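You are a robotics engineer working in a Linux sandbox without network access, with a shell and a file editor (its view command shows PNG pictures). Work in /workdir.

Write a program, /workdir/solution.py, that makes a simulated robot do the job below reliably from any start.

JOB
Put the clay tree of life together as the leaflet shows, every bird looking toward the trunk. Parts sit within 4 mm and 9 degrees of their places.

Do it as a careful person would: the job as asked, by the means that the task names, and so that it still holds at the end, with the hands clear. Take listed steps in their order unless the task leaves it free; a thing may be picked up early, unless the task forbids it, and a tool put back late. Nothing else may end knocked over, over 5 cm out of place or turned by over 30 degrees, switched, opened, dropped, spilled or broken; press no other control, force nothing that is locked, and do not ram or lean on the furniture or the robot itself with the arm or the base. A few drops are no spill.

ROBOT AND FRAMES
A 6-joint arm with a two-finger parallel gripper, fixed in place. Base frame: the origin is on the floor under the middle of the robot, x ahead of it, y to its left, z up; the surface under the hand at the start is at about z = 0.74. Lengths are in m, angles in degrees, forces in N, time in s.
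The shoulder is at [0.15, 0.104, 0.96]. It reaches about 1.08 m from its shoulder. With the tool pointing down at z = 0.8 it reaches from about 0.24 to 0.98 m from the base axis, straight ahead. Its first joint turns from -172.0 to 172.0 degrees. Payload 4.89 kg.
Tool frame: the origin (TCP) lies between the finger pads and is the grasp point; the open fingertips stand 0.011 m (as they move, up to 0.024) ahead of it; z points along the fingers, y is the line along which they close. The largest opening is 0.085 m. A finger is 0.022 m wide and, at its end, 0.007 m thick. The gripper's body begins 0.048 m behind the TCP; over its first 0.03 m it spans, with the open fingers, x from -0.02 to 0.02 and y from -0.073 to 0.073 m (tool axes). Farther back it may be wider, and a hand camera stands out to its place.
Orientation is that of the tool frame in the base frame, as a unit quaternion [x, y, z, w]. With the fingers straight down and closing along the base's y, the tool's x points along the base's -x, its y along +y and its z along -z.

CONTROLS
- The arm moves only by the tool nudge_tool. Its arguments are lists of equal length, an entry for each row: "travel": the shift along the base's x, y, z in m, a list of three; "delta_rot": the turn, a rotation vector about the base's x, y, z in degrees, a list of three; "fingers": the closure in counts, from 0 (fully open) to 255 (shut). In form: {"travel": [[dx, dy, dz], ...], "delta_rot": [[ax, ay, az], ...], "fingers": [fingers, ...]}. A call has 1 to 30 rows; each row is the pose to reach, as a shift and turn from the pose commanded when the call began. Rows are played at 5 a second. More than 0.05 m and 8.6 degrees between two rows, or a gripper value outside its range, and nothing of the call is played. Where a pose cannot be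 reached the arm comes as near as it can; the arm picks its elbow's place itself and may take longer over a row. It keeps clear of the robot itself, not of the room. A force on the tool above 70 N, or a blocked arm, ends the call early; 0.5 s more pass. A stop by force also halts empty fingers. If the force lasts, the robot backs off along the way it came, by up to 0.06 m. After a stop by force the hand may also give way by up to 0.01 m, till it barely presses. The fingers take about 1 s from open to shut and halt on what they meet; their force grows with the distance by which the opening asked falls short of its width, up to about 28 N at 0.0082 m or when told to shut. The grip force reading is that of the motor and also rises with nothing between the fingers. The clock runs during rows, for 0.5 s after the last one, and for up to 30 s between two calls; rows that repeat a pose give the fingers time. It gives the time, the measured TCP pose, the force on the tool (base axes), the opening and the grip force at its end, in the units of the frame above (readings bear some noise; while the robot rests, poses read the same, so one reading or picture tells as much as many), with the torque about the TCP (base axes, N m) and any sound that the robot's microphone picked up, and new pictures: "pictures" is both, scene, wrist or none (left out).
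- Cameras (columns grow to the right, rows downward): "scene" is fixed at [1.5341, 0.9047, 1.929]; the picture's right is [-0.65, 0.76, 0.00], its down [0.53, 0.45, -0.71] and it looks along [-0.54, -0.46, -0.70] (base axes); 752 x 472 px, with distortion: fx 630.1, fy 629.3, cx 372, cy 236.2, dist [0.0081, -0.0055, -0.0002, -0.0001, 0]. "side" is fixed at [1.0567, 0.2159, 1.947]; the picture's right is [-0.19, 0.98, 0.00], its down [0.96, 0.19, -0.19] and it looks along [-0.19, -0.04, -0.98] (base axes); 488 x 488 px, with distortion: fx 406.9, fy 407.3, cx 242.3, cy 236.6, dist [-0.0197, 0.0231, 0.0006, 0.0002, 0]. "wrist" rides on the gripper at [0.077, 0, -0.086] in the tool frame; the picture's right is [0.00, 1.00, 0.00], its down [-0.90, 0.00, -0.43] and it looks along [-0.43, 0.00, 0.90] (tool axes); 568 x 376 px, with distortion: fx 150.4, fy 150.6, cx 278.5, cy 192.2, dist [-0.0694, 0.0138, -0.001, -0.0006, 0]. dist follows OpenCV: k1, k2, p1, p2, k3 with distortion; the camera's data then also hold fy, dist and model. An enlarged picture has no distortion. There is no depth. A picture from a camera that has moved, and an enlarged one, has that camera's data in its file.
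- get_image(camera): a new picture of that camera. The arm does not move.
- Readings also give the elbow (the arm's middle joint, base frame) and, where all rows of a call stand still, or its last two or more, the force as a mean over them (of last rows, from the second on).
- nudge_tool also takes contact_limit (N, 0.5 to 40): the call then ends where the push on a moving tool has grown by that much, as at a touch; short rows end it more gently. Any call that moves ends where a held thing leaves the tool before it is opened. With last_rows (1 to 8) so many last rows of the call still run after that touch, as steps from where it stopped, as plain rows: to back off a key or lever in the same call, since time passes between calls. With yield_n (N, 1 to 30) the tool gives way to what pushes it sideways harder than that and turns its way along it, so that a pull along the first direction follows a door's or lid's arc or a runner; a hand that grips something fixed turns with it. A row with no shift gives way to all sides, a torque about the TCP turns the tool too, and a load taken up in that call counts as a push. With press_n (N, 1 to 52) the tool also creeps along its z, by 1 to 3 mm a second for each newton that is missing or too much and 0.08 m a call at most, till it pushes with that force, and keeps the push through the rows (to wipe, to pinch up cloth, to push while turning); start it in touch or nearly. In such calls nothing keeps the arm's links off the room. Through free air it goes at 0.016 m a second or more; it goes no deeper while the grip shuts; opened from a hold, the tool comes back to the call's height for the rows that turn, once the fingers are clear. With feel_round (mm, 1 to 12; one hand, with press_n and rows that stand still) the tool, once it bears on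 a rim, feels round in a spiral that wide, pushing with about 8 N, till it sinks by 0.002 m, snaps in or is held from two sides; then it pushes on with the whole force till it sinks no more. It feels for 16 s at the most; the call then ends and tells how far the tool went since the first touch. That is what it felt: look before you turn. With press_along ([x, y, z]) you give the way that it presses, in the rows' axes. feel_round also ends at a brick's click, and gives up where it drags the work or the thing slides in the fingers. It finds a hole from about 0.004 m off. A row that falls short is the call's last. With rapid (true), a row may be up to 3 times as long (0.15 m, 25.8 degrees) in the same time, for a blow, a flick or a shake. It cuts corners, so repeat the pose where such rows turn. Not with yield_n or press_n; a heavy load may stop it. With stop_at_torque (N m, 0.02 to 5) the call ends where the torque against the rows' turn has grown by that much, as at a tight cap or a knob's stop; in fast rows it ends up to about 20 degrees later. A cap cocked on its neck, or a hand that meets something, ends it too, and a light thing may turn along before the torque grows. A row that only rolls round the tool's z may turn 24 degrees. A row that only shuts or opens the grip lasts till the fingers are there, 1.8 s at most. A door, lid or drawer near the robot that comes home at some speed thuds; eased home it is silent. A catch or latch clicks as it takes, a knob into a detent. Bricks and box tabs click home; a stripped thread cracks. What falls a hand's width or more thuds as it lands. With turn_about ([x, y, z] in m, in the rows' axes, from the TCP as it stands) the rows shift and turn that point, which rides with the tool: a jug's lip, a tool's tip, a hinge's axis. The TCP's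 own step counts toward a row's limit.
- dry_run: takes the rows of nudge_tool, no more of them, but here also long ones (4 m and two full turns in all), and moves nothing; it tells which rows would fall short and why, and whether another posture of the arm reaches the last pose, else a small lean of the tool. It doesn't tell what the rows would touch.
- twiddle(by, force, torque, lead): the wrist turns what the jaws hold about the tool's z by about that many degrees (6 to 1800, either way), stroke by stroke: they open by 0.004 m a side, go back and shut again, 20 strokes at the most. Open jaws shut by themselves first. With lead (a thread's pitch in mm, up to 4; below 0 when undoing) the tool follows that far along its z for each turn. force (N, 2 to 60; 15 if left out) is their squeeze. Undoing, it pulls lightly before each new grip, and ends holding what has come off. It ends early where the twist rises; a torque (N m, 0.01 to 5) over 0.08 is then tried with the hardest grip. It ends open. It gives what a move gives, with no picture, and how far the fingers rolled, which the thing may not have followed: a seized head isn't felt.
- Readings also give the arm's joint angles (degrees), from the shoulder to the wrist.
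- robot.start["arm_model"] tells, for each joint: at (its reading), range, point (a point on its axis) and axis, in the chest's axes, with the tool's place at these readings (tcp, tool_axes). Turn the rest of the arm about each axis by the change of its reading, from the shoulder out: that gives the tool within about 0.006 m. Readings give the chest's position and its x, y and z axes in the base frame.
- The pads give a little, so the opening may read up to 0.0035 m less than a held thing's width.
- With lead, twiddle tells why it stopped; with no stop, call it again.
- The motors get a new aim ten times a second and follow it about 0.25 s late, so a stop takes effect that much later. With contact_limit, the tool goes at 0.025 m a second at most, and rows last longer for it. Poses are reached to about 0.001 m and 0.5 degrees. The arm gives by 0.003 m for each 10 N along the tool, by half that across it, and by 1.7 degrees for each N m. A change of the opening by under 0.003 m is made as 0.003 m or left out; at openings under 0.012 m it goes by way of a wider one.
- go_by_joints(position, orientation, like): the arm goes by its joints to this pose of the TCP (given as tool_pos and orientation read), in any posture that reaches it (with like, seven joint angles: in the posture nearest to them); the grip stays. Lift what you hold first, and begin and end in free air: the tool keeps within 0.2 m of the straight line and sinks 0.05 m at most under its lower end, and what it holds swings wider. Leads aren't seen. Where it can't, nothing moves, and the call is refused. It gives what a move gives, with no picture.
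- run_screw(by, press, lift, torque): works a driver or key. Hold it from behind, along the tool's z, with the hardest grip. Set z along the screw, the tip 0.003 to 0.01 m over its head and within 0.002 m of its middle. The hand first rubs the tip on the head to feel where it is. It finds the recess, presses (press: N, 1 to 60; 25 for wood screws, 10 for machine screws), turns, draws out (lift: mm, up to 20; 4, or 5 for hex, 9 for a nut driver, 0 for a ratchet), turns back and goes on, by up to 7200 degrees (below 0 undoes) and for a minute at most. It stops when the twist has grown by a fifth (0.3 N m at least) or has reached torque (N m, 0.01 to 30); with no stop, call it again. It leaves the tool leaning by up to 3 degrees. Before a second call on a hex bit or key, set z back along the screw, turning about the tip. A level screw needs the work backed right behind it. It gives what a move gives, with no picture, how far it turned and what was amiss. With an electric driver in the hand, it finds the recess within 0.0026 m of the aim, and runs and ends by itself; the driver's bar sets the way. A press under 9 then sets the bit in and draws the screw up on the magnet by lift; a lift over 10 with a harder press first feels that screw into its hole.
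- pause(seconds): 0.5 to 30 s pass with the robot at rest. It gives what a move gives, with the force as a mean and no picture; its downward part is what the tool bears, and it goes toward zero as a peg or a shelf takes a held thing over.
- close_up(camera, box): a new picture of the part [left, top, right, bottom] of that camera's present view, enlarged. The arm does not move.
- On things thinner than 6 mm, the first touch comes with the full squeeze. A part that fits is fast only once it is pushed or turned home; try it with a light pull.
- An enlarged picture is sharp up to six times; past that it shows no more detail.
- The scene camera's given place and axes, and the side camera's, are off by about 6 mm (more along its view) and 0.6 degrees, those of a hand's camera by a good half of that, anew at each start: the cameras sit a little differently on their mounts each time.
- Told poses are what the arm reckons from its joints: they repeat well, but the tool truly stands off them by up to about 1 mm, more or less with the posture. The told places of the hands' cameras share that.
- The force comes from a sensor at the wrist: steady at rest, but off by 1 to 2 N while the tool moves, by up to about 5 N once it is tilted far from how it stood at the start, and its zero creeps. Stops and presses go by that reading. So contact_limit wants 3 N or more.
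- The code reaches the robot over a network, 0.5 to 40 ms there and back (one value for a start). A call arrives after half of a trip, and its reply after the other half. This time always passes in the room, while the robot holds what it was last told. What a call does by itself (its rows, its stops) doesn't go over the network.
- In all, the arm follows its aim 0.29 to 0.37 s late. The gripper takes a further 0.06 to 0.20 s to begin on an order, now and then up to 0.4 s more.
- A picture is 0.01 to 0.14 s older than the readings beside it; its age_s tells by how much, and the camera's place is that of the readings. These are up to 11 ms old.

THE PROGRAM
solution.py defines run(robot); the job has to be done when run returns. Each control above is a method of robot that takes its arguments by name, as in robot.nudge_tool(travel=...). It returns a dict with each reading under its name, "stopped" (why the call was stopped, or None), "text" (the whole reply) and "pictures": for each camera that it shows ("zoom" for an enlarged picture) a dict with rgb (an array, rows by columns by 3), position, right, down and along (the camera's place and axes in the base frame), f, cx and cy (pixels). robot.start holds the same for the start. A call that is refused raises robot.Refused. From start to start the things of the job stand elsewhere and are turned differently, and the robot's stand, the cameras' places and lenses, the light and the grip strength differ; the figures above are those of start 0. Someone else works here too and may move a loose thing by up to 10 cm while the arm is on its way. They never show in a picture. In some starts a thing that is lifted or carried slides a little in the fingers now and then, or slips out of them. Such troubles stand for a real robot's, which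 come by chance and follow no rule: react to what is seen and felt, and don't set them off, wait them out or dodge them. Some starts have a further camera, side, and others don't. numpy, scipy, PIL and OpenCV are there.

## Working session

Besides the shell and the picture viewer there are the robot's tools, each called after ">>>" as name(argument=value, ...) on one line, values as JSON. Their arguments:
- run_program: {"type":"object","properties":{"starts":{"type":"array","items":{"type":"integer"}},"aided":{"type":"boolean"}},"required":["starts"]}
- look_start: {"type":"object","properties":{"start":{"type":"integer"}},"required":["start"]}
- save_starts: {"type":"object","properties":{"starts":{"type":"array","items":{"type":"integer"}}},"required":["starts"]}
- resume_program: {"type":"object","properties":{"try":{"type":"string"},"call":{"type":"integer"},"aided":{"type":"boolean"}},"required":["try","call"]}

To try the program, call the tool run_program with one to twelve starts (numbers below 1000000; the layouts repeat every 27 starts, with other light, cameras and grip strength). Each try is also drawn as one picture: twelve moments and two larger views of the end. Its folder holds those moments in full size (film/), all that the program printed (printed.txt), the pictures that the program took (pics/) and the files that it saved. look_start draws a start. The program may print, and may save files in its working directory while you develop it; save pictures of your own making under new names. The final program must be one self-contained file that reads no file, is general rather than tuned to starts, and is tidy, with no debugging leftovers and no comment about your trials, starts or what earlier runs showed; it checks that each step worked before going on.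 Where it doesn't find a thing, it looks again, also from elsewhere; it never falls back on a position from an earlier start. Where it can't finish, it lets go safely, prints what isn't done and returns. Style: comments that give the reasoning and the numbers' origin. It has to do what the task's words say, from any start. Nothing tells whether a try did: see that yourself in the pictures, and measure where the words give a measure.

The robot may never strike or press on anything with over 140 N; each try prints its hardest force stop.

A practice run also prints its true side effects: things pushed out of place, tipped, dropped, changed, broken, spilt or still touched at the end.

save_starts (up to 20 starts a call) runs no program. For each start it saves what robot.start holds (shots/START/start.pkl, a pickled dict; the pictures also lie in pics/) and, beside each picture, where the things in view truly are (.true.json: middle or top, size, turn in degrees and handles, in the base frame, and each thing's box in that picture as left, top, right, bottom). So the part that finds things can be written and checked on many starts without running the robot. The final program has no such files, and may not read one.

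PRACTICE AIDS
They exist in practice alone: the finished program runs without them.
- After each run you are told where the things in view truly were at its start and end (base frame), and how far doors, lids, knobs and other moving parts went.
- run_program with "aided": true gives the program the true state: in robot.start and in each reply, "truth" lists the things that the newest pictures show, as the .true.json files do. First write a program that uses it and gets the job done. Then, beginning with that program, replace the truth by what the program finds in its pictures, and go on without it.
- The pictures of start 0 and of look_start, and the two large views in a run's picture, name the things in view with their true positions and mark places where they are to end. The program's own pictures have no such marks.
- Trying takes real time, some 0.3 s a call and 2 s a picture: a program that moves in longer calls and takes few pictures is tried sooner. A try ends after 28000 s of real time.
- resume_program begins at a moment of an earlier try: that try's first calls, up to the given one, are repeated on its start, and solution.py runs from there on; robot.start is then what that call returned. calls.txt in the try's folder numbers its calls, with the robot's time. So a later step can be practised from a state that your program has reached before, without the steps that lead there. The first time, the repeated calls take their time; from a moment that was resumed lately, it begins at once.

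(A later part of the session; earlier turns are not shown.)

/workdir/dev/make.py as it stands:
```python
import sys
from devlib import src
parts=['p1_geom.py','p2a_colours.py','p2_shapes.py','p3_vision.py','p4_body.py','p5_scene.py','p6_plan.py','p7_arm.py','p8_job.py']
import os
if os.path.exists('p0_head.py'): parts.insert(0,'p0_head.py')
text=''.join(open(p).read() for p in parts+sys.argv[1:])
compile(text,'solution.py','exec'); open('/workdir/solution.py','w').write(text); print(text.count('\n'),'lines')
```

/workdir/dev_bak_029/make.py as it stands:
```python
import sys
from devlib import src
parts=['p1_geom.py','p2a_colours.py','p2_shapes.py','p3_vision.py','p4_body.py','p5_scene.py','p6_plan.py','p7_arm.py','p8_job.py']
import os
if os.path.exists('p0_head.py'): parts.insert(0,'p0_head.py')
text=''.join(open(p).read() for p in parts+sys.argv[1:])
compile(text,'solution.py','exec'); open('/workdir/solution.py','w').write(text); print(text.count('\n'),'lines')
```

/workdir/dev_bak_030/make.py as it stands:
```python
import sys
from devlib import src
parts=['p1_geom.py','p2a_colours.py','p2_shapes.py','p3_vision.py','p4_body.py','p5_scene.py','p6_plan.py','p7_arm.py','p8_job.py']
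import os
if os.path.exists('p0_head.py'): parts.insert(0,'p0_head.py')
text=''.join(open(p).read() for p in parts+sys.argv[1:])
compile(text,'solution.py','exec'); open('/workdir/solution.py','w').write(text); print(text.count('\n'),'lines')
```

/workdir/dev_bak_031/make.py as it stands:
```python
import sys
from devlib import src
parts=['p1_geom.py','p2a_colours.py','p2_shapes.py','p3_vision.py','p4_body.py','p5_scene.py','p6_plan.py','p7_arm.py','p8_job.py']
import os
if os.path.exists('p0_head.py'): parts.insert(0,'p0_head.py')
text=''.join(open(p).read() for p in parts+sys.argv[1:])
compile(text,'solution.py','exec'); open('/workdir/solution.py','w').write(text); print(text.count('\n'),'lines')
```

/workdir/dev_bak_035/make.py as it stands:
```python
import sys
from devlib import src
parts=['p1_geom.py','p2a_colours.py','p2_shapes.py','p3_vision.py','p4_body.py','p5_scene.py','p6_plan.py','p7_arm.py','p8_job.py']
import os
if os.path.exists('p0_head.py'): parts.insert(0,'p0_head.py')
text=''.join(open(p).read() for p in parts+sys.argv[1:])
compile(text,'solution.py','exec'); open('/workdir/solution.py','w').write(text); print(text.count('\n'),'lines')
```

View /tmp/m.png

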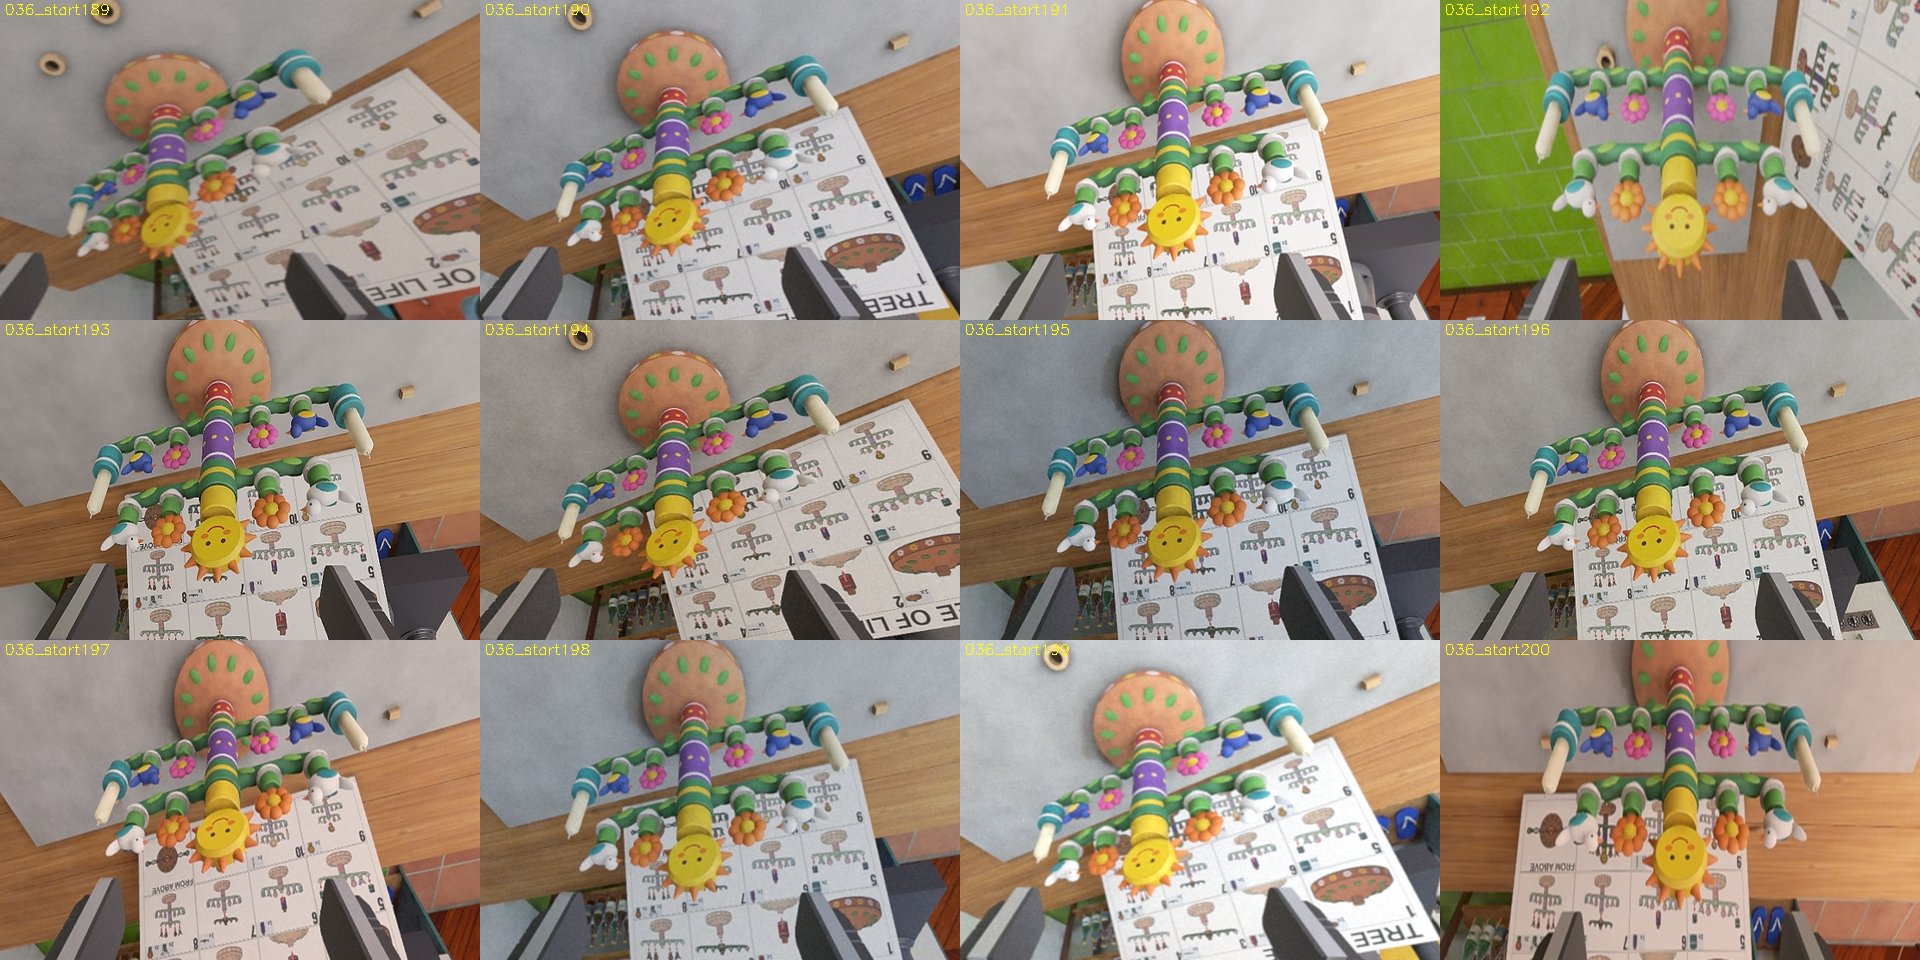

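```bash
cd /workdir/dev; cat p1_geom.py p2a_colours.py p2_shapes.py
```

```text
import contextlib
import copy
import functools
import itertools

import cv2
import numpy as np
from scipy.spatial import cKDTree
from scipy.spatial.transform import Rotation

MM = 0.001
X, Y, Z = np.eye(3)
inverse = np.linalg.inv


# ---------------------------------------------------------------------------
# Poses: 4x4 matrices, in metres and degrees
# ---------------------------------------------------------------------------

def unit(v):
    return v / np.maximum(np.linalg.norm(v, axis=-1, keepdims=True), 1e-12)


def pose(place=(0, 0, 0), axes=np.eye(3)):
    out = np.eye(4)
    out[:3, :3], out[:3, 3] = axes, place
    return out


def rotation(vector):
    """The matrix of a rotation vector given in degrees."""
    return cv2.Rodrigues(np.radians(np.asarray(vector, float)))[0]


def turn(axis, degrees):
    return pose(axes=rotation(np.asarray(axis) * degrees))


def about(point, axis, degrees):
    """A turn about an axis through a point."""
    return pose(point) @ turn(axis, degrees) @ pose(-point)


def rotation_vector(matrix):
    return Rotation.from_matrix(matrix[:3, :3]).as_rotvec(degrees=True)


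def apply(t, points):
    return np.asarray(points) @ t[:3, :3].T + t[:3, 3]


def shifted(t, by):
    return pose(t[:3, 3] + by, t[:3, :3])


def between(a, b, share):
    """The pose that share of the way from a to b."""
    turned = rotation(rotation_vector(b[:3, :3] @ a[:3, :3].T) * share)
    return pose(a[:3, 3] + (b[:3, 3] - a[:3, 3]) * share, turned @ a[:3, :3])


def angle(a, b):
    return np.degrees(np.arccos(np.clip(np.dot(unit(a), unit(b)), -1, 1)))


def apart(a, b):
    """Distance and angle between two poses."""
    cosine = (np.sum(a[:3, :3] * b[:3, :3]) - 1) / 2
    return np.linalg.norm(a[:3, 3] - b[:3, 3]), np.degrees(np.arccos(np.clip(cosine, -1, 1)))


def heading(v):
    return np.degrees(np.arctan2(v[1], v[0]))


def wrap(degrees):
    return (degrees + 180) % 360 - 180


def swing(a, b):
    """The smallest rotation (vector, degrees) that takes direction a to b."""
    return unit(np.cross(a, b)) * angle(a, b)


# ---------------------------------------------------------------------------
# Shapes: unions of simple convex solids, which rays can be cast at
# ---------------------------------------------------------------------------
# A solid is (form, colour, middle, half axes as columns, taper), given in mm.
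# In its own unit coordinates u, a ball is |u| <= 1; a rod (round) and a block
# (square) span |u_z| <= 1 and have the half widths 1 + taper * u_z.

BALL, ROD, BLOCK = range(3)
CORNERS = np.array(list(itertools.product((-1, 1), repeat=3)))


def ball(colour, middle, radii, pitch=0, yaw=0):
    axes = rotation(Z * yaw) @ rotation(Y * pitch) * radii
    return [(BALL, colour, np.array(middle, float), axes, (0, 0))]


def rod(colour, start, end, r0, r1):
    start, end = np.array(start, float), np.array(end, float)
    along = unit(end - start)
    across = unit(np.cross(along, X if abs(along[1]) > 0.9 else Y))
    r = (r0 + r1) / 2
    axes = np.c_[across * r, np.cross(along, across) * r, (end - start) / 2]
    return [(ROD, colour, (start + end) / 2, axes, ((r1 - r) / r,) * 2)]


def lathe(colour, profile, x=0):
    """Upright rods through the (radius, height) points of a profile."""
    return [solid for (r0, z0), (r1, z1) in zip(profile, profile[1:]) if z1 > z0
            for solid in rod(colour, (x, 0, z0), (x, 0, z1), r0, r1)]


def drum(colour, r, height, bevel):
    return lathe(colour, [(r - bevel, 0), (r, bevel), (r, height - bevel), (r - bevel, height)])


def band(colour, r, z0, z1):
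    return lathe(colour, [(r, z0), (r, z1)])


def block(colour, low, high, narrowing=0):
    low, high = np.array(low, float), np.array(high, float)
    half = (high - low) / 2 - np.array([1, 1, 0]) * narrowing / 2
    return [(BLOCK, colour, (low + high) / 2, np.diag(half), tuple(-narrowing / 2 / half[:2]))]


def tenon(colour, x, z, length, width, height, bevel=1):
    a, b, shoulder = length / 2, width / 2, z + height - 2 * bevel
    return (block(colour, (x - a, -b, z - 1), (x + a, b, shoulder))
            + block(colour, (x - a, -b, shoulder), (x + a, b, z + height), bevel))


def skin(form, middle, axes, taper, spacing):
    """Points on a solid's surface, about `spacing` apart."""
    steps = [np.linspace(-1, 1, 2 * int(h / spacing) + 3) for h in np.linalg.norm(axes, axis=0)]
    u = np.stack(np.meshgrid(*steps), -1).reshape(-1, 3)
    u = u[abs(u).max(1) > 0.999]
    if form == BALL:
        u = unit(u)
    elif form == ROD:
        u[:, :2] = unit(u[:, :2]) * abs(u[:, :2]).max(1, keepdims=True)
    u[:, :2] *= 1 + taper * u[:, 2:]
    return u @ axes.T + middle


class Shape:
    def __init__(self, solids):
        form, colour, middle, axes, taper = zip(*solids)
        self.form = np.array(form)
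        self.colour = np.array([COLOUR_NAMES.index(c) for c in colour] + [-1])
        self.middle, self.axes = np.array(middle) * MM, np.array(axes) * MM
        self.taper = np.array(taper, float)
        self.to_unit = np.linalg.inv(self.axes)
        half = np.linalg.norm(self.axes, axis=1)
        wide = half[:, :2] * (1 + abs(self.taper))
        self.reach = np.choose(self.form, [half.max(1), np.hypot(wide[:, 0], half[:, 2]),
                                           np.hypot(np.hypot(*wide.T), half[:, 2])])
        spacing = min(max(2 * MM, half.max() / 25), 8 * MM)
        self.skins = [skin(*solid, spacing) for solid in zip(self.form, self.middle, self.axes, self.taper)]
        points = np.vstack(self.skins)
        self.points = points[np.unique(np.round(points / spacing), axis=0, return_index=True)[1]]
        self.low, self.high = points.min(0), points.max(0)
        self.centre = (self.low + self.high) / 2
        self.radius = np.linalg.norm(points - self.centre, axis=1).max()
        self.corners = (CORNERS @ self.axes.transpose(0, 2, 1) + self.middle[:, None]).reshape(-1, 3)

    def gap(self, points):
        """The least distance from points (in the shape's frame) to a shape made of blocks."""
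        half = np.linalg.norm(self.axes, axis=1)
        directions = (self.axes / half[:, None]).transpose(1, 0, 2).reshape(3, -1)
        along = points @ directions - np.einsum('qi,qij->qj', self.middle, self.axes / half[:, None]).ravel()
        outside = np.maximum(abs(along) - half.ravel(), 0) ** 2
        return np.sqrt((outside[:, 0::3] + outside[:, 1::3] + outside[:, 2::3]).min(initial=1))

    def cast(self, place, origin, rays):
        """Depth (inf for a miss) and colour (-1) at which unit rays meet the shape at `place`."""
        rays = rays @ place[:3, :3]
        offset = apply(inverse(place), origin) - self.middle
        # Only pairs of a ray and a solid whose bounding ball it meets are worked out.
        ray, solid = np.nonzero((offset ** 2).sum(1) - (rays @ offset.T) ** 2 < self.reach ** 2)
        ox, oy, oz = np.einsum('qij,qj->qi', self.to_unit, offset)[solid].T
        dx, dy, dz = np.einsum('nij,nj->ni', self.to_unit[solid], rays[ray]).T + 1e-9
        form, (kx, ky) = self.form[solid], self.taper[solid].T
        near = np.minimum((-1 - oz) / dz, (1 - oz) / dz)
        far = np.maximum((-1 - oz) / dz, (1 - oz) / dz)
        square = np.where(form == BALL, 1, -kx ** 2)
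        a = dx ** 2 + dy ** 2 + square * dz ** 2
        b = ox * dx + oy * dy + (square * oz - kx) * dz
        c = ox ** 2 + oy ** 2 + (square * oz - 2 * kx) * oz - 1
        disc = b * b - a * c
        root = np.sqrt(np.maximum(disc, 0))
        enter, leave = (-b - root) / a, (-b + root) / a
        # A ray steeper than a cone's side stays inside it on the wide end.
        enter = np.where((a < 0) & (kx * dz < 0), -np.inf, enter)
        leave = np.where((a < 0) & (kx * dz > 0), np.inf, np.where(disc < 0, -np.inf, leave))
        flat = form == BLOCK
        enter[flat], leave[flat] = -np.inf, np.inf
        for o, d, k in ((ox, dx, kx), (-ox, -dx, kx), (oy, dy, ky), (-oy, -dy, ky)):
            rate = (d - k * dz)[flat]
            t = (1 + k * oz - o)[flat] / rate
            enter[flat] = np.maximum(enter[flat], np.where(rate < 0, t, -np.inf))
            leave[flat] = np.minimum(leave[flat], np.where(rate > 0, t, np.inf))
        near, far = np.maximum(near, enter), np.minimum(far, leave)
        hits = np.nonzero((near < far) & (near > 0))[0]
        hits = hits[np.argsort(-near[hits])]  # the nearest hit of a ray is written last
        depth, first = np.full(len(rays), np.inf), np.full(len(rays), -1)
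        depth[ray[hits]], first[ray[hits]] = near[hits], solid[hits]
        return depth, self.colour[first]


# ---------------------------------------------------------------------------
# The paints: hue and its half width (degrees), saturation from and to, value
# from and to. They are taken relative to the grey board, which cancels the
# camera's exposure and colour cast.
# ---------------------------------------------------------------------------

COLOURS = {
    'blue': (229, 10, 0.35, 1, 0.15, 2), 'pink': (329, 12, 0.35, 1, 0.25, 2),
    'orange': (23, 5, 0.58, 1, 0.35, 2), 'yellow': (44, 8, 0.55, 1, 0.3, 2),
    'teal': (188, 10, 0.3, 1, 0.15, 2), 'red': (359, 7, 0.42, 1, 0.25, 2),
    'purple': (268, 11, 0.28, 1, 0.2, 2), 'stem': (107, 15, 0.28, 1, 0.12, 2),
    'bough': (133, 15, 0.24, 1, 0.12, 2), 'leaf': (93, 12, 0.3, 1, 0.2, 2),
    'clay': (21, 5, 0.33, 0.68, 0.35, 2), 'wax': (52, 20, 0.085, 0.36, 0.45, 2),
    'white': (0, 180, 0, 0.12, 0.8, 2), 'steel': (0, 180, 0, 0.16, 0.45, 1.05),
    'hole': (188, 25, 0.25, 1, 0, 0.45), 'wood': (29, 5, 0.38, 0.6, 0.4, 1.6),
    'board': (0, 180, 0, 0.04, 0.5, 1.1), 'black': (0, 180, 0, 0.3, 0, 0.6),
}
COLOUR_NAMES = list(COLOURS)
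COLOUR_TABLE = np.array(list(COLOURS.values()), np.float32)
# In glaring light the bright paints lose their strongest channels, and the pale ones turn plain white.
PALE = np.isin(COLOUR_NAMES, ['wax', 'white', 'steel'])
BRIGHT = PALE | np.isin(COLOUR_NAMES, ['pink', 'orange', 'yellow', 'red', 'purple', 'clay', 'wood'])
GLARE = 250  # a channel as bright as this may have been cut off at 255


# ---------------------------------------------------------------------------
# The kit. Sizes (mm) were measured on enlarged pictures from several sides.
# A part's origin is the middle of its underside; x is the long way of its
# socket and tenon, which for a bird is the way it looks.
# ---------------------------------------------------------------------------

def circle(radius, count):
    """(x, y, degrees) of evenly spaced places."""
    return [(radius * np.cos(np.radians(a)), radius * np.sin(np.radians(a)), a)
            for a in np.arange(count) * 360 / count]


def foot_solids():
    solids = lathe('clay', [(70, 0), (70, 22), (17.4, 42)]) + tenon('clay', 0, 42, 18, 12, 17)
    for x, y, a in circle(49.2, 12):
        solids += ball('stem', (x, y, 30), (11.7, 5.7, 2.5), yaw=a)
    return solids


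def trunk_solids(colour, height):
    solids = drum(colour, 17, height, 0.9) + tenon('clay', 0, height, 18, 12, 17)
    solids += band('white', 17.15, 5, 8) + band('white', 17.15, height - 8, height - 5)
    for x, y, a in circle(16.5, 8):
        solids += ball('yellow', (x, y, height / 2), (1.2, 2.7, 2.7), yaw=a)
    return solids


def bough_solids(stations):
    solids = drum('bough', 18, 30, 0.9) + band('yellow', 18.15, 12, 18) + tenon('clay', 0, 30, 18, 12, 17)
    arm = [(16, 15), (34, 10.1), (stations[-1] - 17.5, 10.1), (stations[-1], 14)]
    for side in (-1, 1):
        for (x0, z0), (x1, z1) in zip(arm, arm[1:]):
            solids += rod('bough', (side * x0, 0, z0), (side * x1, 0, z1), 6.4, 6.4)
        for number, x in enumerate(stations):
            solids += lathe('white', [(6, 12), (11.7, 20.5), (12, 24)], side * x)
            solids += (tenon('steel', side * x, 24, 8, 4, 12) if number < 2
                       else lathe('steel', [(3, 24), (3, 34), (2, 36)], side * x))
            for y in (-6, 6):
                solids += ball('leaf', (side * (x - 20), y, 11), (9.2, 1.8, 4), pitch=-side * 25)
    return solids


def bird_solids(colour, wing):
    return (drum('stem', 9, 15, 1) + ball(colour, (0, 0, 23), (13.8, 8.45, 8.95))
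            + ball(colour, (10.5, 0, 34), (5.95,) * 3) + rod('orange', (15, 0, 34), (21.6, 0, 34), 2.2, 0.2)
            + ball(colour, (-14, 0, 28.8), (10.1, 4.45, 2.3), pitch=44)
            + ball(wing, (-2, -7.4, 24), (8.45, 1.75, 4.5), pitch=20)
            + ball(wing, (-2, 7.4, 24), (8.45, 1.75, 4.5), pitch=20))


def flower_solids(colour):
    solids = drum('stem', 9, 15, 1) + ball('yellow', (0, 0, 29), (7, 5.5, 7))
    for x, z, _ in circle(10.7, 8):
        solids += ball(colour, (x, 0, 29 + z), (5.6, 4.15, 5.6))
    return solids


def cup_solids():
    # The holes for the candle and for the pin are drawn as dark spots.
    return (drum('teal', 14, 30, 0.7) + band('white', 14.15, 20, 24)
            + band('hole', 7.4, 29, 30.03) + band('hole', 3.4, -0.03, 1))


def sun_solids():
    solids = drum('yellow', 16, 21.7, 1) + rod('yellow', (0, -4, 44), (0, 4, 44), 23, 23)
    for side in (-1, 1):
        solids += rod('yellow', (0, 4 * side, 44), (0, 7.1 * side, 44), 23, 19.7)
    for x, z, a in circle(1, 12):
        if not 210 < a < 330:
            solids += rod('orange', (23 * x, 0, 44 + 23 * z), (32 * x, 0, 44 + 32 * z), 4, 1)
    return solids


def candle_solids():
    return lathe('wax', [(7, 0), (7, 60), (2.8, 66.2)])


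class Kind:
    """A sort of part: how many the kit has, after what spin (degrees; 0 if it is round) it
    looks the same again, the colours and size (mm) of the spots that give it away, and
    the holds that it offers."""

    def __init__(self, name, solids, count, symmetry, keys, spot, holds):
        self.name, self.shape, self.count, self.symmetry = name, Shape(solids), count, symmetry
        self.keys, self.spot, self.holds = [COLOUR_NAMES.index(key) for key in keys], spot * MM, holds
        self.lean = 2 if name == 'candle' else 0.2  # degrees; a candle has play in its holder


# A hold: the height (mm) at which the pads meet the part, how far their tips reach past
# that, the part's width there, the directions of closing (degrees off the part's y, either
# way), a cost, and how the part behaves. It stays put in a FIRM hold, which may be used on
# the tree, and in a PINCH between two points; it turns toward the pads in a SWIVEL. A TUG
# is too slight to lift it by.
FIRM, PINCH, SWIVEL, TUG = range(4)
ANY = range(0, 91, 15)
STEM_HOLDS = [(11, 5, 18, [0], 0, FIRM), (11, 5, 18, [15], 0.3, SWIVEL),
              (11, 5, 18, [30], 0.8, SWIVEL), (11, 5, 18, [42], 1.4, SWIVEL), (7, 5, 18, [75, 90], 0, PINCH)]
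BIRD_HOLDS = STEM_HOLDS + [(34, 12, 43, [90], 0.8, PINCH)]
FLOWER_HOLDS = STEM_HOLDS + [(29, 7, 32, [90], 0.6, PINCH), (29, 7, 11, [0], 1, PINCH)]
SUN_HOLDS = [(44, 12, 14.2, [0], 0, FIRM), (13, 6, 32, [0, 15], 0.3, FIRM), (11, 5, 32, [60, 75, 90], 0.5, PINCH),
             (44, 12, 14.2, [15, 30], 1, SWIVEL), (44, 12, 14.2, [42], 1.6, SWIVEL), (44, 8, 64, [90], 1.5, PINCH)]
BOUGH_HOLDS = [(39, 5, 12, [0], 0, FIRM), (39, 5, 18, [90], 0.4, FIRM), (20, 8, 36, [0, 15, 30, 45], 0.5, FIRM)]


def trunk_holds(height):
    return [(height - 14, 10, 34, ANY, 0, FIRM), (height + 9, 5, 12, [0], 0.3, FIRM),
            (height + 9, 5, 18, [90], 0.5, FIRM)]


# Large things come first, so that they claim their pixels before the small ones are sought.
KINDS = {kind.name: kind for kind in (
    Kind('foot', foot_solids(), 1, 30, ['clay'], 35, []),
    Kind('long bough', bough_solids((48, 92, 135)), 1, 180, ['bough'], 12, BOUGH_HOLDS),
    Kind('short bough', bough_solids((46, 90)), 1, 180, ['bough'], 12, BOUGH_HOLDS),
    Kind('short trunk', trunk_solids('red', 45), 1, 180, ['red'], 12, trunk_holds(45)),
    Kind('tall trunk', trunk_solids('purple', 62), 1, 180, ['purple'], 12, trunk_holds(62)),
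    Kind('sun', sun_solids(), 1, 180, ['yellow'], 12, SUN_HOLDS),
    Kind('cup', cup_solids(), 2, 0, ['teal'], 9, [(18, 8, 28, ANY, 0, FIRM)]),
    Kind('blue bird', bird_solids('blue', 'yellow'), 2, 360, ['blue'], 6, BIRD_HOLDS),
    Kind('pink flower', flower_solids('pink'), 2, 180, ['pink'], 6, FLOWER_HOLDS),
    Kind('candle', candle_solids(), 2, 0, ['wax'], 6, [(50, 8, 14, ANY, 0, FIRM), (36, 8, 14, ANY, 0.5, FIRM)]),
    Kind('orange flower', flower_solids('orange'), 2, 180, ['orange', 'stem'], 5, FLOWER_HOLDS),
    Kind('white bird', bird_solids('white', 'teal'), 2, 360, ['teal', 'stem', 'white'], 4, BIRD_HOLDS),
)}

# The board's origin is the middle of its top, with y toward the leaflet. It carries two
# wooden pegs for the boughs and two wooden holders for the candles.
BOARD_HALF, BOARD_THICKNESS = np.array([420, 165]) * MM, 12 * MM
BOARD = Shape(block('board', (-420, -165, -0.3), (420, 165, 0)))
BOARD_RIM = Shape([solid for side in (-1, 1) for solid in
                   block('board', (-428, 165 * side - 8, -1), (428, 165 * side + 8, 0))
                   + block('board', (420 * side - 8, -173, -1), (420 * side + 8, 173, 0))])
HOLDERS = [(x, -0.085, 0) for x in (-0.045, 0.045)]
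FITTINGS = [(Shape(tenon('wood', 0, 0, 18, 12, 17)), pose((x, 0.123, 0))) for x in (-0.255, 0.225)]
FITTINGS += [(Shape(drum('wood', 13, 12, 0.8)), pose(holder)) for holder in HOLDERS]
HAND_ROOM = Shape(ball('board', (0, 0, 0), (45, 45, 20)))  # what the fingers need round a part
# The leaflet's origin is the middle of its lower edge; it leans back at 60 degrees.
LEAFLET = Shape([(BLOCK, 'white', rotation(X * 60) @ (0, 151, 0), rotation(X * 60) * (210.5, 151, 0.5), (0, 0))])


class Slot:
    """A place on the tree: `x` and `z` (mm) on the part below, over a joint `depth` deep."""

    def __init__(self, kind, parent, x, z, depth):
        self.kind, self.parent, self.depth, self.thing = KINDS[kind], parent, depth * MM, None
        # A part on the +x side is turned round, so that every bird looks toward the trunk.
        self.offset = pose((x * MM, 0, z * MM)) @ turn(Z, 180 * (x > 0))
        self.lever = abs(x) * MM + (parent.lever if parent else 0)  # the distance from the trunk

    def seat(self):
        """The pose that its part is to have: on the real part below, if that is there yet."""
        below = self.parent.thing.place if self.parent.thing else self.parent.seat()
        return below @ self.offset

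    def admits(self, place):
        """Whether a pose is that of the seat, with a margin inside the job's 4 mm and 9 degrees."""
        off, symmetry = inverse(self.seat()) @ place, self.kind.symmetry
        spin = abs(wrap(heading(off[:3, 0]) * 360 / symmetry)) * symmetry / 360 if symmetry else 0
        return np.linalg.norm(off[:3, 3]) < 3.5 * MM and np.hypot(angle(off[:3, 2], Z), spin) < 8

    @property
    def bough(self):
        return self if 'bough' in self.kind.name else self.parent.bough

    def rests_on(self, other):
        return self is other or (self.parent is not None and self.parent.rests_on(other))


def leaflet_steps(root):
    """The slots in the order of the leaflet's steps 2 to 10; step 1 is the foot."""
    def pair(kind, parent, x):
        return [Slot(kind, parent, side * x, 24, 12) for side in (-1, 1)]

    short_trunk = Slot('short trunk', root, 0, 42, 17)
    long_bough = Slot('long bough', short_trunk, 0, 45, 17)
    cups = pair('cup', long_bough, 135)
    tall_trunk = Slot('tall trunk', long_bough, 0, 30, 17)
    short_bough = Slot('short bough', tall_trunk, 0, 62, 17)
    return ([short_trunk, long_bough] + pair('pink flower', long_bough, 48) + pair('blue bird', long_bough, 92)
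            + cups + [tall_trunk, short_bough] + pair('orange flower', short_bough, 46)
            + pair('white bird', short_bough, 90) + [Slot('sun', short_bough, 0, 30, 17)]
            + [Slot('candle', cup, 0, 15, 15) for cup in cups])
```

```bash
cd /workdir/dev; cat p3_vision.py p4_body.py; sed -n 270,300p p8_job.py
```

```text
# ---------------------------------------------------------------------------
# Pictures
# ---------------------------------------------------------------------------

def likeness(hsv, colour):
    """How well pixels (hue, saturation, value) match a named colour, 0 to 1. Outside the
    colour's ranges the match fades softly, which allows for grain and blur."""
    hue, spread, s_low, s_high, v_low, v_high = np.moveaxis(COLOUR_TABLE[colour], -1, 0)
    h, s, v = np.moveaxis(hsv, -1, 0)
    miss = ((np.maximum(abs(wrap(h - hue)) - spread, 0) / 4) ** 2
            + (np.maximum(np.maximum(s_low - s, s - s_high), 0) / 0.05) ** 2
            + (np.maximum(np.maximum(v_low - v, v - v_high), 0) / 0.1) ** 2)
    return np.exp(-miss / 2)


class View:
    """A picture without distortion, with the camera's pose (x right, y down, z along)."""

    def __init__(self, picture):
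        self.rgb = picture['rgb']
        self.f, self.centre = picture['f'], np.array([picture['cx'], picture['cy']])
        if 'dist' in picture:
            lens = lambda fy: np.array([[self.f, 0, picture['cx']], [0, fy, picture['cy']], [0, 0, 1]])
            self.rgb = cv2.undistort(self.rgb, lens(picture['fy']), np.array(picture['dist']), None, lens(self.f))
        axes = Rotation.from_matrix(np.c_[picture['right'], picture['down'], picture['along']]).as_matrix()
        self.told = pose(picture['position'], axes)
        self.camera = self.told
        self.size = np.array(self.rgb.shape[1::-1])
        self.grey = np.full(3, 160, np.float32)  # the board's colour in this picture
        self.hand = None  # the tool's pose, for a picture of the hand's camera
        self.screens = []  # (shape, pose) of the hand and its load, which hide things

    @property
    def eye(self):
        return self.camera[:3, 3]

    def project(self, points):
        local = apply(inverse(self.camera), points)
        return self.f * local[..., :2] / np.maximum(local[..., 2:], 1e-3) + self.centre

    def rays(self, pixels):
        flat = (np.reshape(pixels, (-1, 2)) - self.centre) / self.f
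        return unit(np.c_[flat, np.ones(len(flat))]) @ self.camera[:3, :3].T

    def inside(self, pixels, border=0):
        return np.all((pixels >= border) & (pixels <= self.size - 1 - border), -1)

    def pixel_size(self, point):
        return apply(inverse(self.camera), point)[..., 2] / self.f

    def sample(self, pixels):
        """Colours at a 2D array of pixels, as multiples of the board's grey."""
        colours = cv2.remap(self.rgb, pixels.astype(np.float32), None, cv2.INTER_LINEAR,
                            borderMode=cv2.BORDER_REPLICATE)
        return colours / self.grey

    def likeness(self, colours, colour):
        """How well sampled colours match a named one. Channels that are cut off are also tried as the
        others suggest they were, for a light, a middling and a deep shade of the paint. Where all
        are nearly cut off, any pale paint is half likely."""
        like, cut = likeness(to_hsv(colours), colour), colours * self.grey > GLARE
        where = cut.any(-1) & BRIGHT[colour]
        if where.any():
            colour, colours, cut = np.broadcast_to(colour, like.shape)[where], colours[where], cut[where]
            hue, _, low, high = COLOUR_TABLE[colour, :4].T
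            telling = np.clip((GLARE - (colours * self.grey).min(-1)) / 25, 0, 1)
            for depth in (0.1, 0.35, 0.6):
                tint = cv2.cvtColor(np.dstack([hue, low + depth * (high - low), np.ones_like(hue)]), cv2.COLOR_HSV2RGB)
                value = (colours * ~cut).sum(-1, keepdims=True) / ((tint * ~cut).sum(-1, keepdims=True) + 1e-6)
                mended = likeness(to_hsv(np.maximum(colours, cut * tint * value)), colour)[0]
                like[where] = np.maximum(like[where], telling * mended + (1 - telling) * PALE[colour] / 2)
        return like

    def on_plane(self, pixels, height):
        """The points at a height that are seen at these pixels."""
        rays = self.rays(pixels)
        return self.eye + rays * ((height - self.eye[2]) / np.minimum(rays[:, 2:], -0.05))

    def silhouette(self, shape, place, border=0):
        """The pixels that a shape covers, grown by a border (pixels)."""
        mask = np.zeros(self.rgb.shape[:2], np.uint8)
        for points in shape.skins:
            points = apply(place, points)
            points = points[(points - self.eye) @ self.camera[:3, 2] > 10 * MM]
            if len(points) > 2:
                cv2.fillConvexPoly(mask, cv2.convexHull(np.int32(np.round(self.project(points)))), 1)
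        return cv2.dilate(mask, np.ones((2 * int(border) + 1,) * 2, np.uint8)) > 0

    def covered(self, rays, depth, others):
        """Which rays meet one of the other (shape, pose) pairs before `depth`."""
        hidden = np.zeros(len(rays), bool)
        for shape, place in others:
            offset = apply(place, shape.centre) - self.eye
            near = offset @ offset - (rays @ offset) ** 2 < shape.radius ** 2
            if near.any():
                hidden[near] |= shape.cast(place, self.eye, rays[near])[0] < depth[near]
        return hidden


def to_hsv(colours):
    return cv2.cvtColor(colours.astype(np.float32), cv2.COLOR_RGB2HSV)


def pixel_grid(low, high, step):
    return np.stack(np.meshgrid(np.arange(low[0], high[0], step), np.arange(low[1], high[1], step)), -1)


# ---------------------------------------------------------------------------
# Fitting a shape's pose to the edges in pictures
# ---------------------------------------------------------------------------

RING = np.array([(np.cos(a), np.sin(a)) for a in np.arange(12) * np.pi / 6 + 0.2])
# Where a thing is, half to all of its edges are found, as the light allows. Where it is not,
# chance finds less than a third.
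PRESENT = 0.35


def outline(view, shape, place, others, cells=90):
    """Where a view should show borders between colours: pixels, normals, the colours
    on the near and on the far side, and the points on the shape."""
    def cast(pixels):
        return shape.cast(place, view.eye, view.rays(pixels))

    box = view.project(apply(place, shape.points[::5]))
    low, high = np.maximum(box.min(0) - 8, 2), np.minimum(box.max(0) + 8, view.size - 2)
    if np.any(high - low < 8):
        return None
    step = max(np.sqrt(np.prod(high - low)) / cells, 1.0)
    grid = pixel_grid(low, high, step)
    colour = cast(grid)[1].reshape(grid.shape[:2])
    across, down = colour[:, :-1] != colour[:, 1:], colour[:-1] != colour[1:]
    a, b = np.r_[grid[:, :-1][across], grid[:-1][down]], np.r_[grid[:, 1:][across], grid[1:][down]]
    first = np.r_[colour[:, :-1][across], colour[:-1][down]]
    if len(a) < 8:
        return None
    some = np.unique(np.linspace(0, len(a) - 1, 600).astype(int))
    a, b, first = a[some], b[some], first[some]
    for _ in range(4):  # halving puts the border within a 16th of a cell
        middle = (a + b) / 2
        same = (cast(middle)[1] == first)[:, None]
        a, b = np.where(same, middle, a), np.where(same, b, middle)
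    (depth_a, colour_a), (depth_b, colour_b) = cast(a), cast(b)
    a_near = depth_a < depth_b
    near, far = np.where(a_near, colour_a, colour_b), np.where(a_near, colour_b, colour_a)
    pixels, depth = (a + b) / 2, np.minimum(depth_a, depth_b)
    # A ring of rays gives the border's normal and weeds out corners and slivers.
    around = cast(pixels[:, None] + RING * np.clip(step, 1.5, 2.5))[1].reshape(len(pixels), -1)
    is_near, is_far = around == near[:, None], around == far[:, None]
    normals = (is_far * 1.0 - is_near) @ RING
    keep = (np.linalg.norm(normals, axis=1) > 6.8) & ((is_near | is_far).all(1))  # a straight one gives 7.7
    normals = unit(normals)
    for side in (-3, 3):
        keep &= ~view.covered(view.rays(pixels + side * normals), depth + MM, others)
    sides = view.sample(pixels[:, None] + normals[:, None] * [[-2], [2]]) * view.grey
    keep &= ~(PALE[near] & (sides.min((1, 2)) > GLARE))  # white on white tells nothing
    if keep.sum() < 8:
        return None
    points = view.eye + view.rays(pixels) * depth[:, None]
    return pixels[keep], normals[keep], near[keep], far[keep], points[keep]


def find_edges(view, pixels, normals, near, far, span):
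    """Along each normal, the offset (pixels) and quality of the step from the near
    colour to the far one. A colour of -1 stands for any background."""
    step = max(0.5, span / 16)
    side = max(int(round(2.0 / step)), 1)
    along = np.arange(-span - 2 * side * step, span + 2.01 * side * step, step)
    line = pixels[:, None] + normals[:, None] * along[:, None]
    tangent = normals[:, None, ::-1] * (1, -1)
    colours = sum(view.sample(line + k * tangent) for k in (-1, 0, 1)) / 3
    like_near, like_far = view.likeness(colours, near[:, None]), view.likeness(colours, far[:, None])
    tinted = COLOUR_TABLE[near, 1] < 180
    like_far = np.where(far[:, None] >= 0, like_far, 1 - 0.7 * like_near * tinted[:, None])
    # Changes of tint count double: shadows change only the brightness.
    colours = 2 * colours - colours.mean(2, keepdims=True)
    colours = cv2.GaussianBlur(colours, (0, 1), 0.7 / step)
    slope = np.linalg.norm(np.gradient(colours, step, axis=1), axis=2)
    fits = (0.08 + np.roll(like_near, side, 1)) * (0.08 + np.roll(like_far, -side, 1))
    peak = (slope >= np.roll(slope, 1, 1)) & (slope > np.roll(slope, -1, 1)) & (abs(along) <= span)
    quality = peak * fits * slope / (slope + 0.05) * (slope > 0.015) * view.inside(line, 1)
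    best = np.clip(np.argmax(quality / (1 + (along / span) ** 2), 1), 1, len(along) - 2)
    rows = np.arange(len(best))
    before, at, after = (slope[rows, best + k] for k in (-1, 0, 1))
    fine = np.clip((after - before) / np.maximum(2 * (2 * at - before - after), 1e-9), -0.5, 0.5)
    return along[best] + fine * step, quality[rows, best]


class Edges:
    """Edges found in one view. Each spans a plane with the eye, in which its point of the
    shape has to lie: so the pose follows from distances between points and planes."""

    def __init__(self, view, shape, place, others, span):
        self.view, self.count = view, 0
        found = outline(view, shape, place, others)
        if found is None:
            return
        pixels, normals, near, far, points = found
        self.pixel = np.maximum(view.pixel_size(points), 1e-5)
        span = float(np.clip(span / np.median(self.pixel), 2.5, 40))
        offset, self.quality = find_edges(view, pixels, normals, near, far, span)
        seen = pixels + normals * offset[:, None]
        self.planes = unit(np.cross(view.rays(seen), view.rays(seen + normals[:, ::-1] * (1, -1))))
        self.local = apply(inverse(place), points)
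        self.span, self.count = span * self.pixel, len(pixels)

    def misses(self, place):
        points = apply(place, self.local)
        return points, ((points - self.view.eye) * self.planes).sum(1)

    def weights(self, miss, tight):
        """Tukey weights. An edge is good to half a pixel or 0.15 mm, and as errors run
        along whole borders a view counts as no more than 40 separate edges."""
        noise = np.maximum(0.5 * self.pixel, 0.15 * MM)
        cut = np.maximum(self.span * tight, 3 * noise)
        robust = np.maximum(1 - (miss / cut) ** 2, 0) ** 2
        return robust * np.minimum(self.quality / 0.5, 1) / noise ** 2 * min(1, 40 / self.count)

    def agreeing(self, place):
        """How many clear edges lie as close as the pixels and the model (good to 0.4 mm) allow."""
        close = abs(self.misses(place)[1]) < np.maximum(1.2 * self.pixel, 0.4 * MM)
        return np.sum(close & (self.quality > 0.12))


def moved(place, step):
    """A pose after a shift (m) and a turn about its own origin (radians), in base axes."""
    return pose(place[:3, 3] + step[:3], rotation(np.degrees(step[3:])) @ place[:3, :3])


def difference(a, b):
    return np.r_[a[:3, 3] - b[:3, 3], np.radians(rotation_vector(a[:3, :3] @ b[:3, :3].T))]


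def trust(shift, tilt, axes=np.eye(3)):
    """The information matrix of a belief good to `shift` (mm) along, and `tilt` (degrees)
    about, the given axes."""
    frame = np.kron(np.eye(2), axes[:3, :3])
    spread = np.r_[np.ones(3) * shift * MM, np.radians(np.ones(3) * tilt)]
    return frame @ np.diag(spread ** -2) @ frame.T


class Fit:
    """A pose, and how many of the `count` edges that it should show were found in place."""

    def __init__(self, place, matches, count):
        self.place, self.matches, self.count, self.agreement = place, matches, count, matches / max(count, 1)


def fit(shape, place, views, others=(), spans=(4, 2, 1), prior=None, info=None):
    """Refines a pose, searching ever closer (spans, mm) round the outline. `prior` and
    `info` hold what is known beforehand. `agreement` is the share of edges that match."""
    prior = place if prior is None else prior
    info = trust(20, 15) if info is None else info
    found = []
    for span in spans:
        found = [Edges(v, shape, place, list(others) + v.screens, span * MM) for v in views]
        found = [e for e in found if e.count]
        for tight in (1.5, 1.0, 0.6, 0.4, 0.3):
            total, pull = info.copy(), info @ difference(prior, place)
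            for edges in found:
                points, miss = edges.misses(place)
                rows = np.c_[edges.planes, np.cross(points - place[:3, 3], edges.planes)]
                weighted = rows.T * edges.weights(miss, tight)
                total += weighted @ rows
                pull -= weighted @ miss
            place = moved(place, np.linalg.solve(total, pull))
    return Fit(place, sum(e.agreeing(place) for e in found), sum(e.count for e in found))


def calibrate(shape, place, views, correction):
    """Fits one thing and the error of the hand camera's mount to many views of that thing.
    The mount is told to about 4 mm (more along the view) and 0.4 degrees: that is the prior."""
    for span in (6, 4, 2, 1):
        for view in views:
            view.camera = view.told @ correction
        found = [Edges(v, shape, place, v.screens, span * MM) for v in views]
        found = [e for e in found if e.count]
        seen = [e.planes @ e.view.camera[:3, :3] for e in found]
        for tight in (1.5, 1.0, 0.6, 0.4, 0.3):
            total = np.zeros((12, 12))
            total[:6, :6], total[6:, 6:] = trust(50, (0.1, 0.1, 20)), trust((4, 4, 10), 0.4)
            error = np.r_[0, 0, 0, np.radians(swing(place[:3, 2], Z)), difference(np.eye(4), correction)]
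            pull = total @ error
            for edges, planes in zip(found, seen):
                view = edges.view
                view.camera = view.told @ correction
                edges.planes = planes @ view.camera[:3, :3].T
                points, miss = edges.misses(place)
                rows = np.c_[edges.planes, np.cross(points - place[:3, 3], edges.planes), -planes,
                             -np.cross(points - view.eye, edges.planes) @ view.camera[:3, :3]]
                weighted = rows.T * edges.weights(miss, tight)
                total += weighted @ rows
                pull -= weighted @ miss
            step = np.linalg.solve(total, pull)
            place, correction = moved(place, step[:6]), correction @ moved(np.eye(4), step[6:])
    for view in views:
        view.camera = view.told @ correction
    return place, correction


# ---------------------------------------------------------------------------
# The robot's own body
# ---------------------------------------------------------------------------

DOWN = np.diag([-1.0, 1, -1])  # fingers down, the camera on the robot's side
PAD_WIDTH = 22 * MM
# Widths (mm) that the empty fingers read at some closures (counts).
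CLOSURES, WIDTHS = (255, 215, 170, 130, 100, 0), (0, 13.1, 28.5, 41.7, 52.0, 85.1)


def knuckle(opening):
    """Where (y, z in mm) a finger hangs on its 57.5 mm link, which swings as the hand shuts."""
    y = opening / MM / 2 + 7.5
    return np.array([y, np.sqrt(57.5 ** 2 - (y - 13.2) ** 2) - 77.5])


def tip_length(opening):
    """How far the fingertips stand ahead of the TCP."""
    return (knuckle(opening)[1] + 44.5) * MM


def bar(start, end, width, thickness):
    """A link of the hand between two (y, z) points."""
    start, end = np.r_[0, start], np.r_[0, end]
    along = unit(end - start)
    axes = np.c_[X * width, np.cross(along, X) * thickness, end - start + along * thickness * 0.8] / 2
    return [(BLOCK, 'black', (start + end) / 2, axes, (0, 0))]


@functools.lru_cache(None)
def hand_shape(millimetres):
    """The gripper at an opening, in the tool frame: its told sizes, and its links as the
    cameras show them."""
    joint = knuckle(millimetres * MM)
    swung = np.arctan2(37, 44) - np.arctan2(joint[0] - 13.2, joint[1] + 77.5)
    pivot = np.array([30.6, -83.5])
    crank = pivot + 31.8 * np.array([np.cos(swung - 0.13), np.sin(swung - 0.13)])
    heel = joint + (18, -6.5)
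    links = [(joint + (-4, 9.6), joint + (-4, 41.7), 22, 7), (joint + (2.5, 2), joint + (2.5, 35), 14, 7.5),
             (joint, heel, 28, 13), (heel, joint + (3, 13), 14, 9), ((13.2, -77.5), joint, 35, 13),
             (crank, heel, 28, 14), (pivot, crank, 27, 14), ((33, -84), (9, -56), 30, 18)]
    solids = [solid for start, end, width, thickness in links for side in ((1, 1), (-1, 1))
              for solid in bar(np.multiply(start, side), np.multiply(end, side), width, thickness)]
    solids += block('black', (-24, -40, -100), (24, 40, -78)) + block('black', (-38, -38, -150), (38, 38, -99))
    # A box on one side of the body; on the other the camera and its bracket.
    solids += block('black', (-54, -17, -127), (-31, 17, -85))
    solids += [(BLOCK, 'black', np.array([82.0, 0, -102]), rotation(Y * -25.5) * 12.5, (0, 0))]
    solids += [(BLOCK, 'black', np.array([54.0, 0, -116]), rotation(Y * -23) * (20, 8, 6), (0, 0))]
    return Shape(solids)


class Posture:
    """The arm's joint angles and links for a tool pose, with the elbow up. The lengths are
    those of the arm model: 0.425 and 0.392 m for the long links, then 0.134 m sideways,
    0.1 m on, and 0.242 m along the tool."""

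    # Each link's radius (mm) at shares of its length: thin tubes between thick joint housings.
    PROFILES = [((0, 0.15, 0.3, 0.62, 0.87), (82, 80, 56, 56, 82)), ((0,), (60,)),
                ((0.16, 0.33, 0.76, 1), (58, 38, 38, 62)), ((0, 0.5, 0.75), (64, 58, 43)), ((0,), (43,)), ((0,), (42,))]

    def __init__(self, tool, shoulder):
        z = tool[:3, 2]
        wrist = tool[:3, 3] - 0.242 * z - shoulder
        pan = np.arctan2(wrist[1], wrist[0]) - np.arcsin(0.134 / max(np.hypot(*wrist[:2]), 0.135))
        ahead, side = np.array([np.cos(pan), np.sin(pan), 0]), np.array([-np.sin(pan), np.cos(pan), 0])
        pitch = np.arctan2(z @ ahead, -z[2])
        on, across = ahead * np.cos(pitch) + Z * np.sin(pitch), np.arcsin(np.clip(z @ side, -1, 1))
        end = wrist - 0.134 * side - 0.1 * on
        bend = np.arccos(np.clip((end @ end - 0.425 ** 2 - 0.392 ** 2) / (2 * 0.425 * 0.392), -1, 1))
        lift = np.arctan2(end @ ahead, end[2]) - np.arctan2(0.392 * np.sin(bend), 0.425 + 0.392 * np.cos(bend))
        roll = np.arctan2(tool[:3, 1] @ on, -tool[:3, 0] @ on)
        self.angles = np.degrees([pan, lift, bend, pitch, across, roll])
        # This keeps it off the joints' stops, the stretched elbow and the wrist's singular line.
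        self.valid = np.all(abs(self.angles - (0, 10, 82, 0, 0, 0)) < (160, 85, 63, 80, 66, 169))
        elbow = 0.425 * (ahead * np.sin(lift) + Z * np.cos(lift))
        self.links = shoulder + np.array([
            (0.138 * side, elbow + 0.138 * side), (elbow, elbow + 0.1 * side),
            (elbow + 0.007 * side, end + 0.007 * side), (end - 0.005 * side, end + 0.134 * side),
            (wrist - 0.125 * on, wrist), (wrist - 0.025 * z, wrist + 0.09 * z)])


def tool_at(angles, shoulder):
    """The tool pose for a Posture's angles."""
    pan, lift, bend, pitch, across, roll = angles
    wrist = turn(Z, pan) @ turn(Y, lift) @ pose((0, 0.134, 0.425)) @ turn(Y, bend) @ pose((0, 0, 0.392))
    wrist = wrist @ turn(Y, -lift - bend - pitch) @ pose((0.1, 0, 0)) @ turn(X, across)
    return shifted(wrist @ pose((0, 0, -0.242), DOWN) @ turn(Z, roll), shoulder)
        view.screens.append((shape, view.hand @ self.grip))
        return view, found.agreement

    def let_go(self, rise):
        arm, scene, thing = self.arm, self.scene, self.scene.held
        thing.place = arm.tool @ self.grip
        arm.move_fingers(self.move.grasp.opening)
        scene.things.append(thing)
        scene.held = None
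        arm.follow([shifted(arm.aim, Z * rise)], 0.012)

    def set_down(self, move):
        """Puts the thing in the fingers on the board."""
        arm, scene, thing = self.arm, self.scene, self.scene.held
        self.go(shifted(move.goal @ inverse(self.grip), Z * LIFT))
        spot = apply(move.goal, thing.shape.centre)
        self.mind_strangers(self.look_at_load(cube(spot, (0.03, 0.03, 0)))[0], spot)
        tool = move.goal @ inverse(self.grip)
        if self.room().at(tool, arm.width) < 0:  # it has slid so that the hand can't stand it straight
            tool = shifted(move.goal @ move.grasp.tool, Z * 5 * MM)
        arm.follow([shifted(tool, Z * LIFT)], 0.01)
        if not arm.feel(shifted(tool, Z * 4 * MM), 4 * MM, 4):
            arm.feel(shifted(tool, -Z * 6 * MM), 0.6 * MM, 3)
        early = (40 if isinstance(move.grasp, Snatch) else 8) * MM  # a snatched part may hang askew
        if arm.tool[2, 3] > tool[2, 3] + early or not move.grasp.holds_at(arm.width):
            arm.follow([shifted(tool, Z * LIFT)], 0.015)
            raise Mishap(f'the {thing.kind.name} could not be set down')
        self.let_go(LIFT)
        thing.place = scene.rested(thing.shape, thing.place if thing.lies else upright(thing.place))
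        self.confirm(thing)
```

```bash
cd /workdir/dev; python make.py; awk 'length>120' ../solution.py | wc -l; grep -n -i -E "open\(|pickle|truth|aided|debug|trial|start [0-9]|sleep" ../solution.py; python -m pyflakes ../solution.py 2>&1 | head; md5sum ../solution.py; cp ../solution.py /workdir/dev/final_candidate.py
```

```text
2356 lines
0
python3.13: No module named pyflakes
7b3a18134b37e3cc6e90dd6d147ae215  ../solution.py
```

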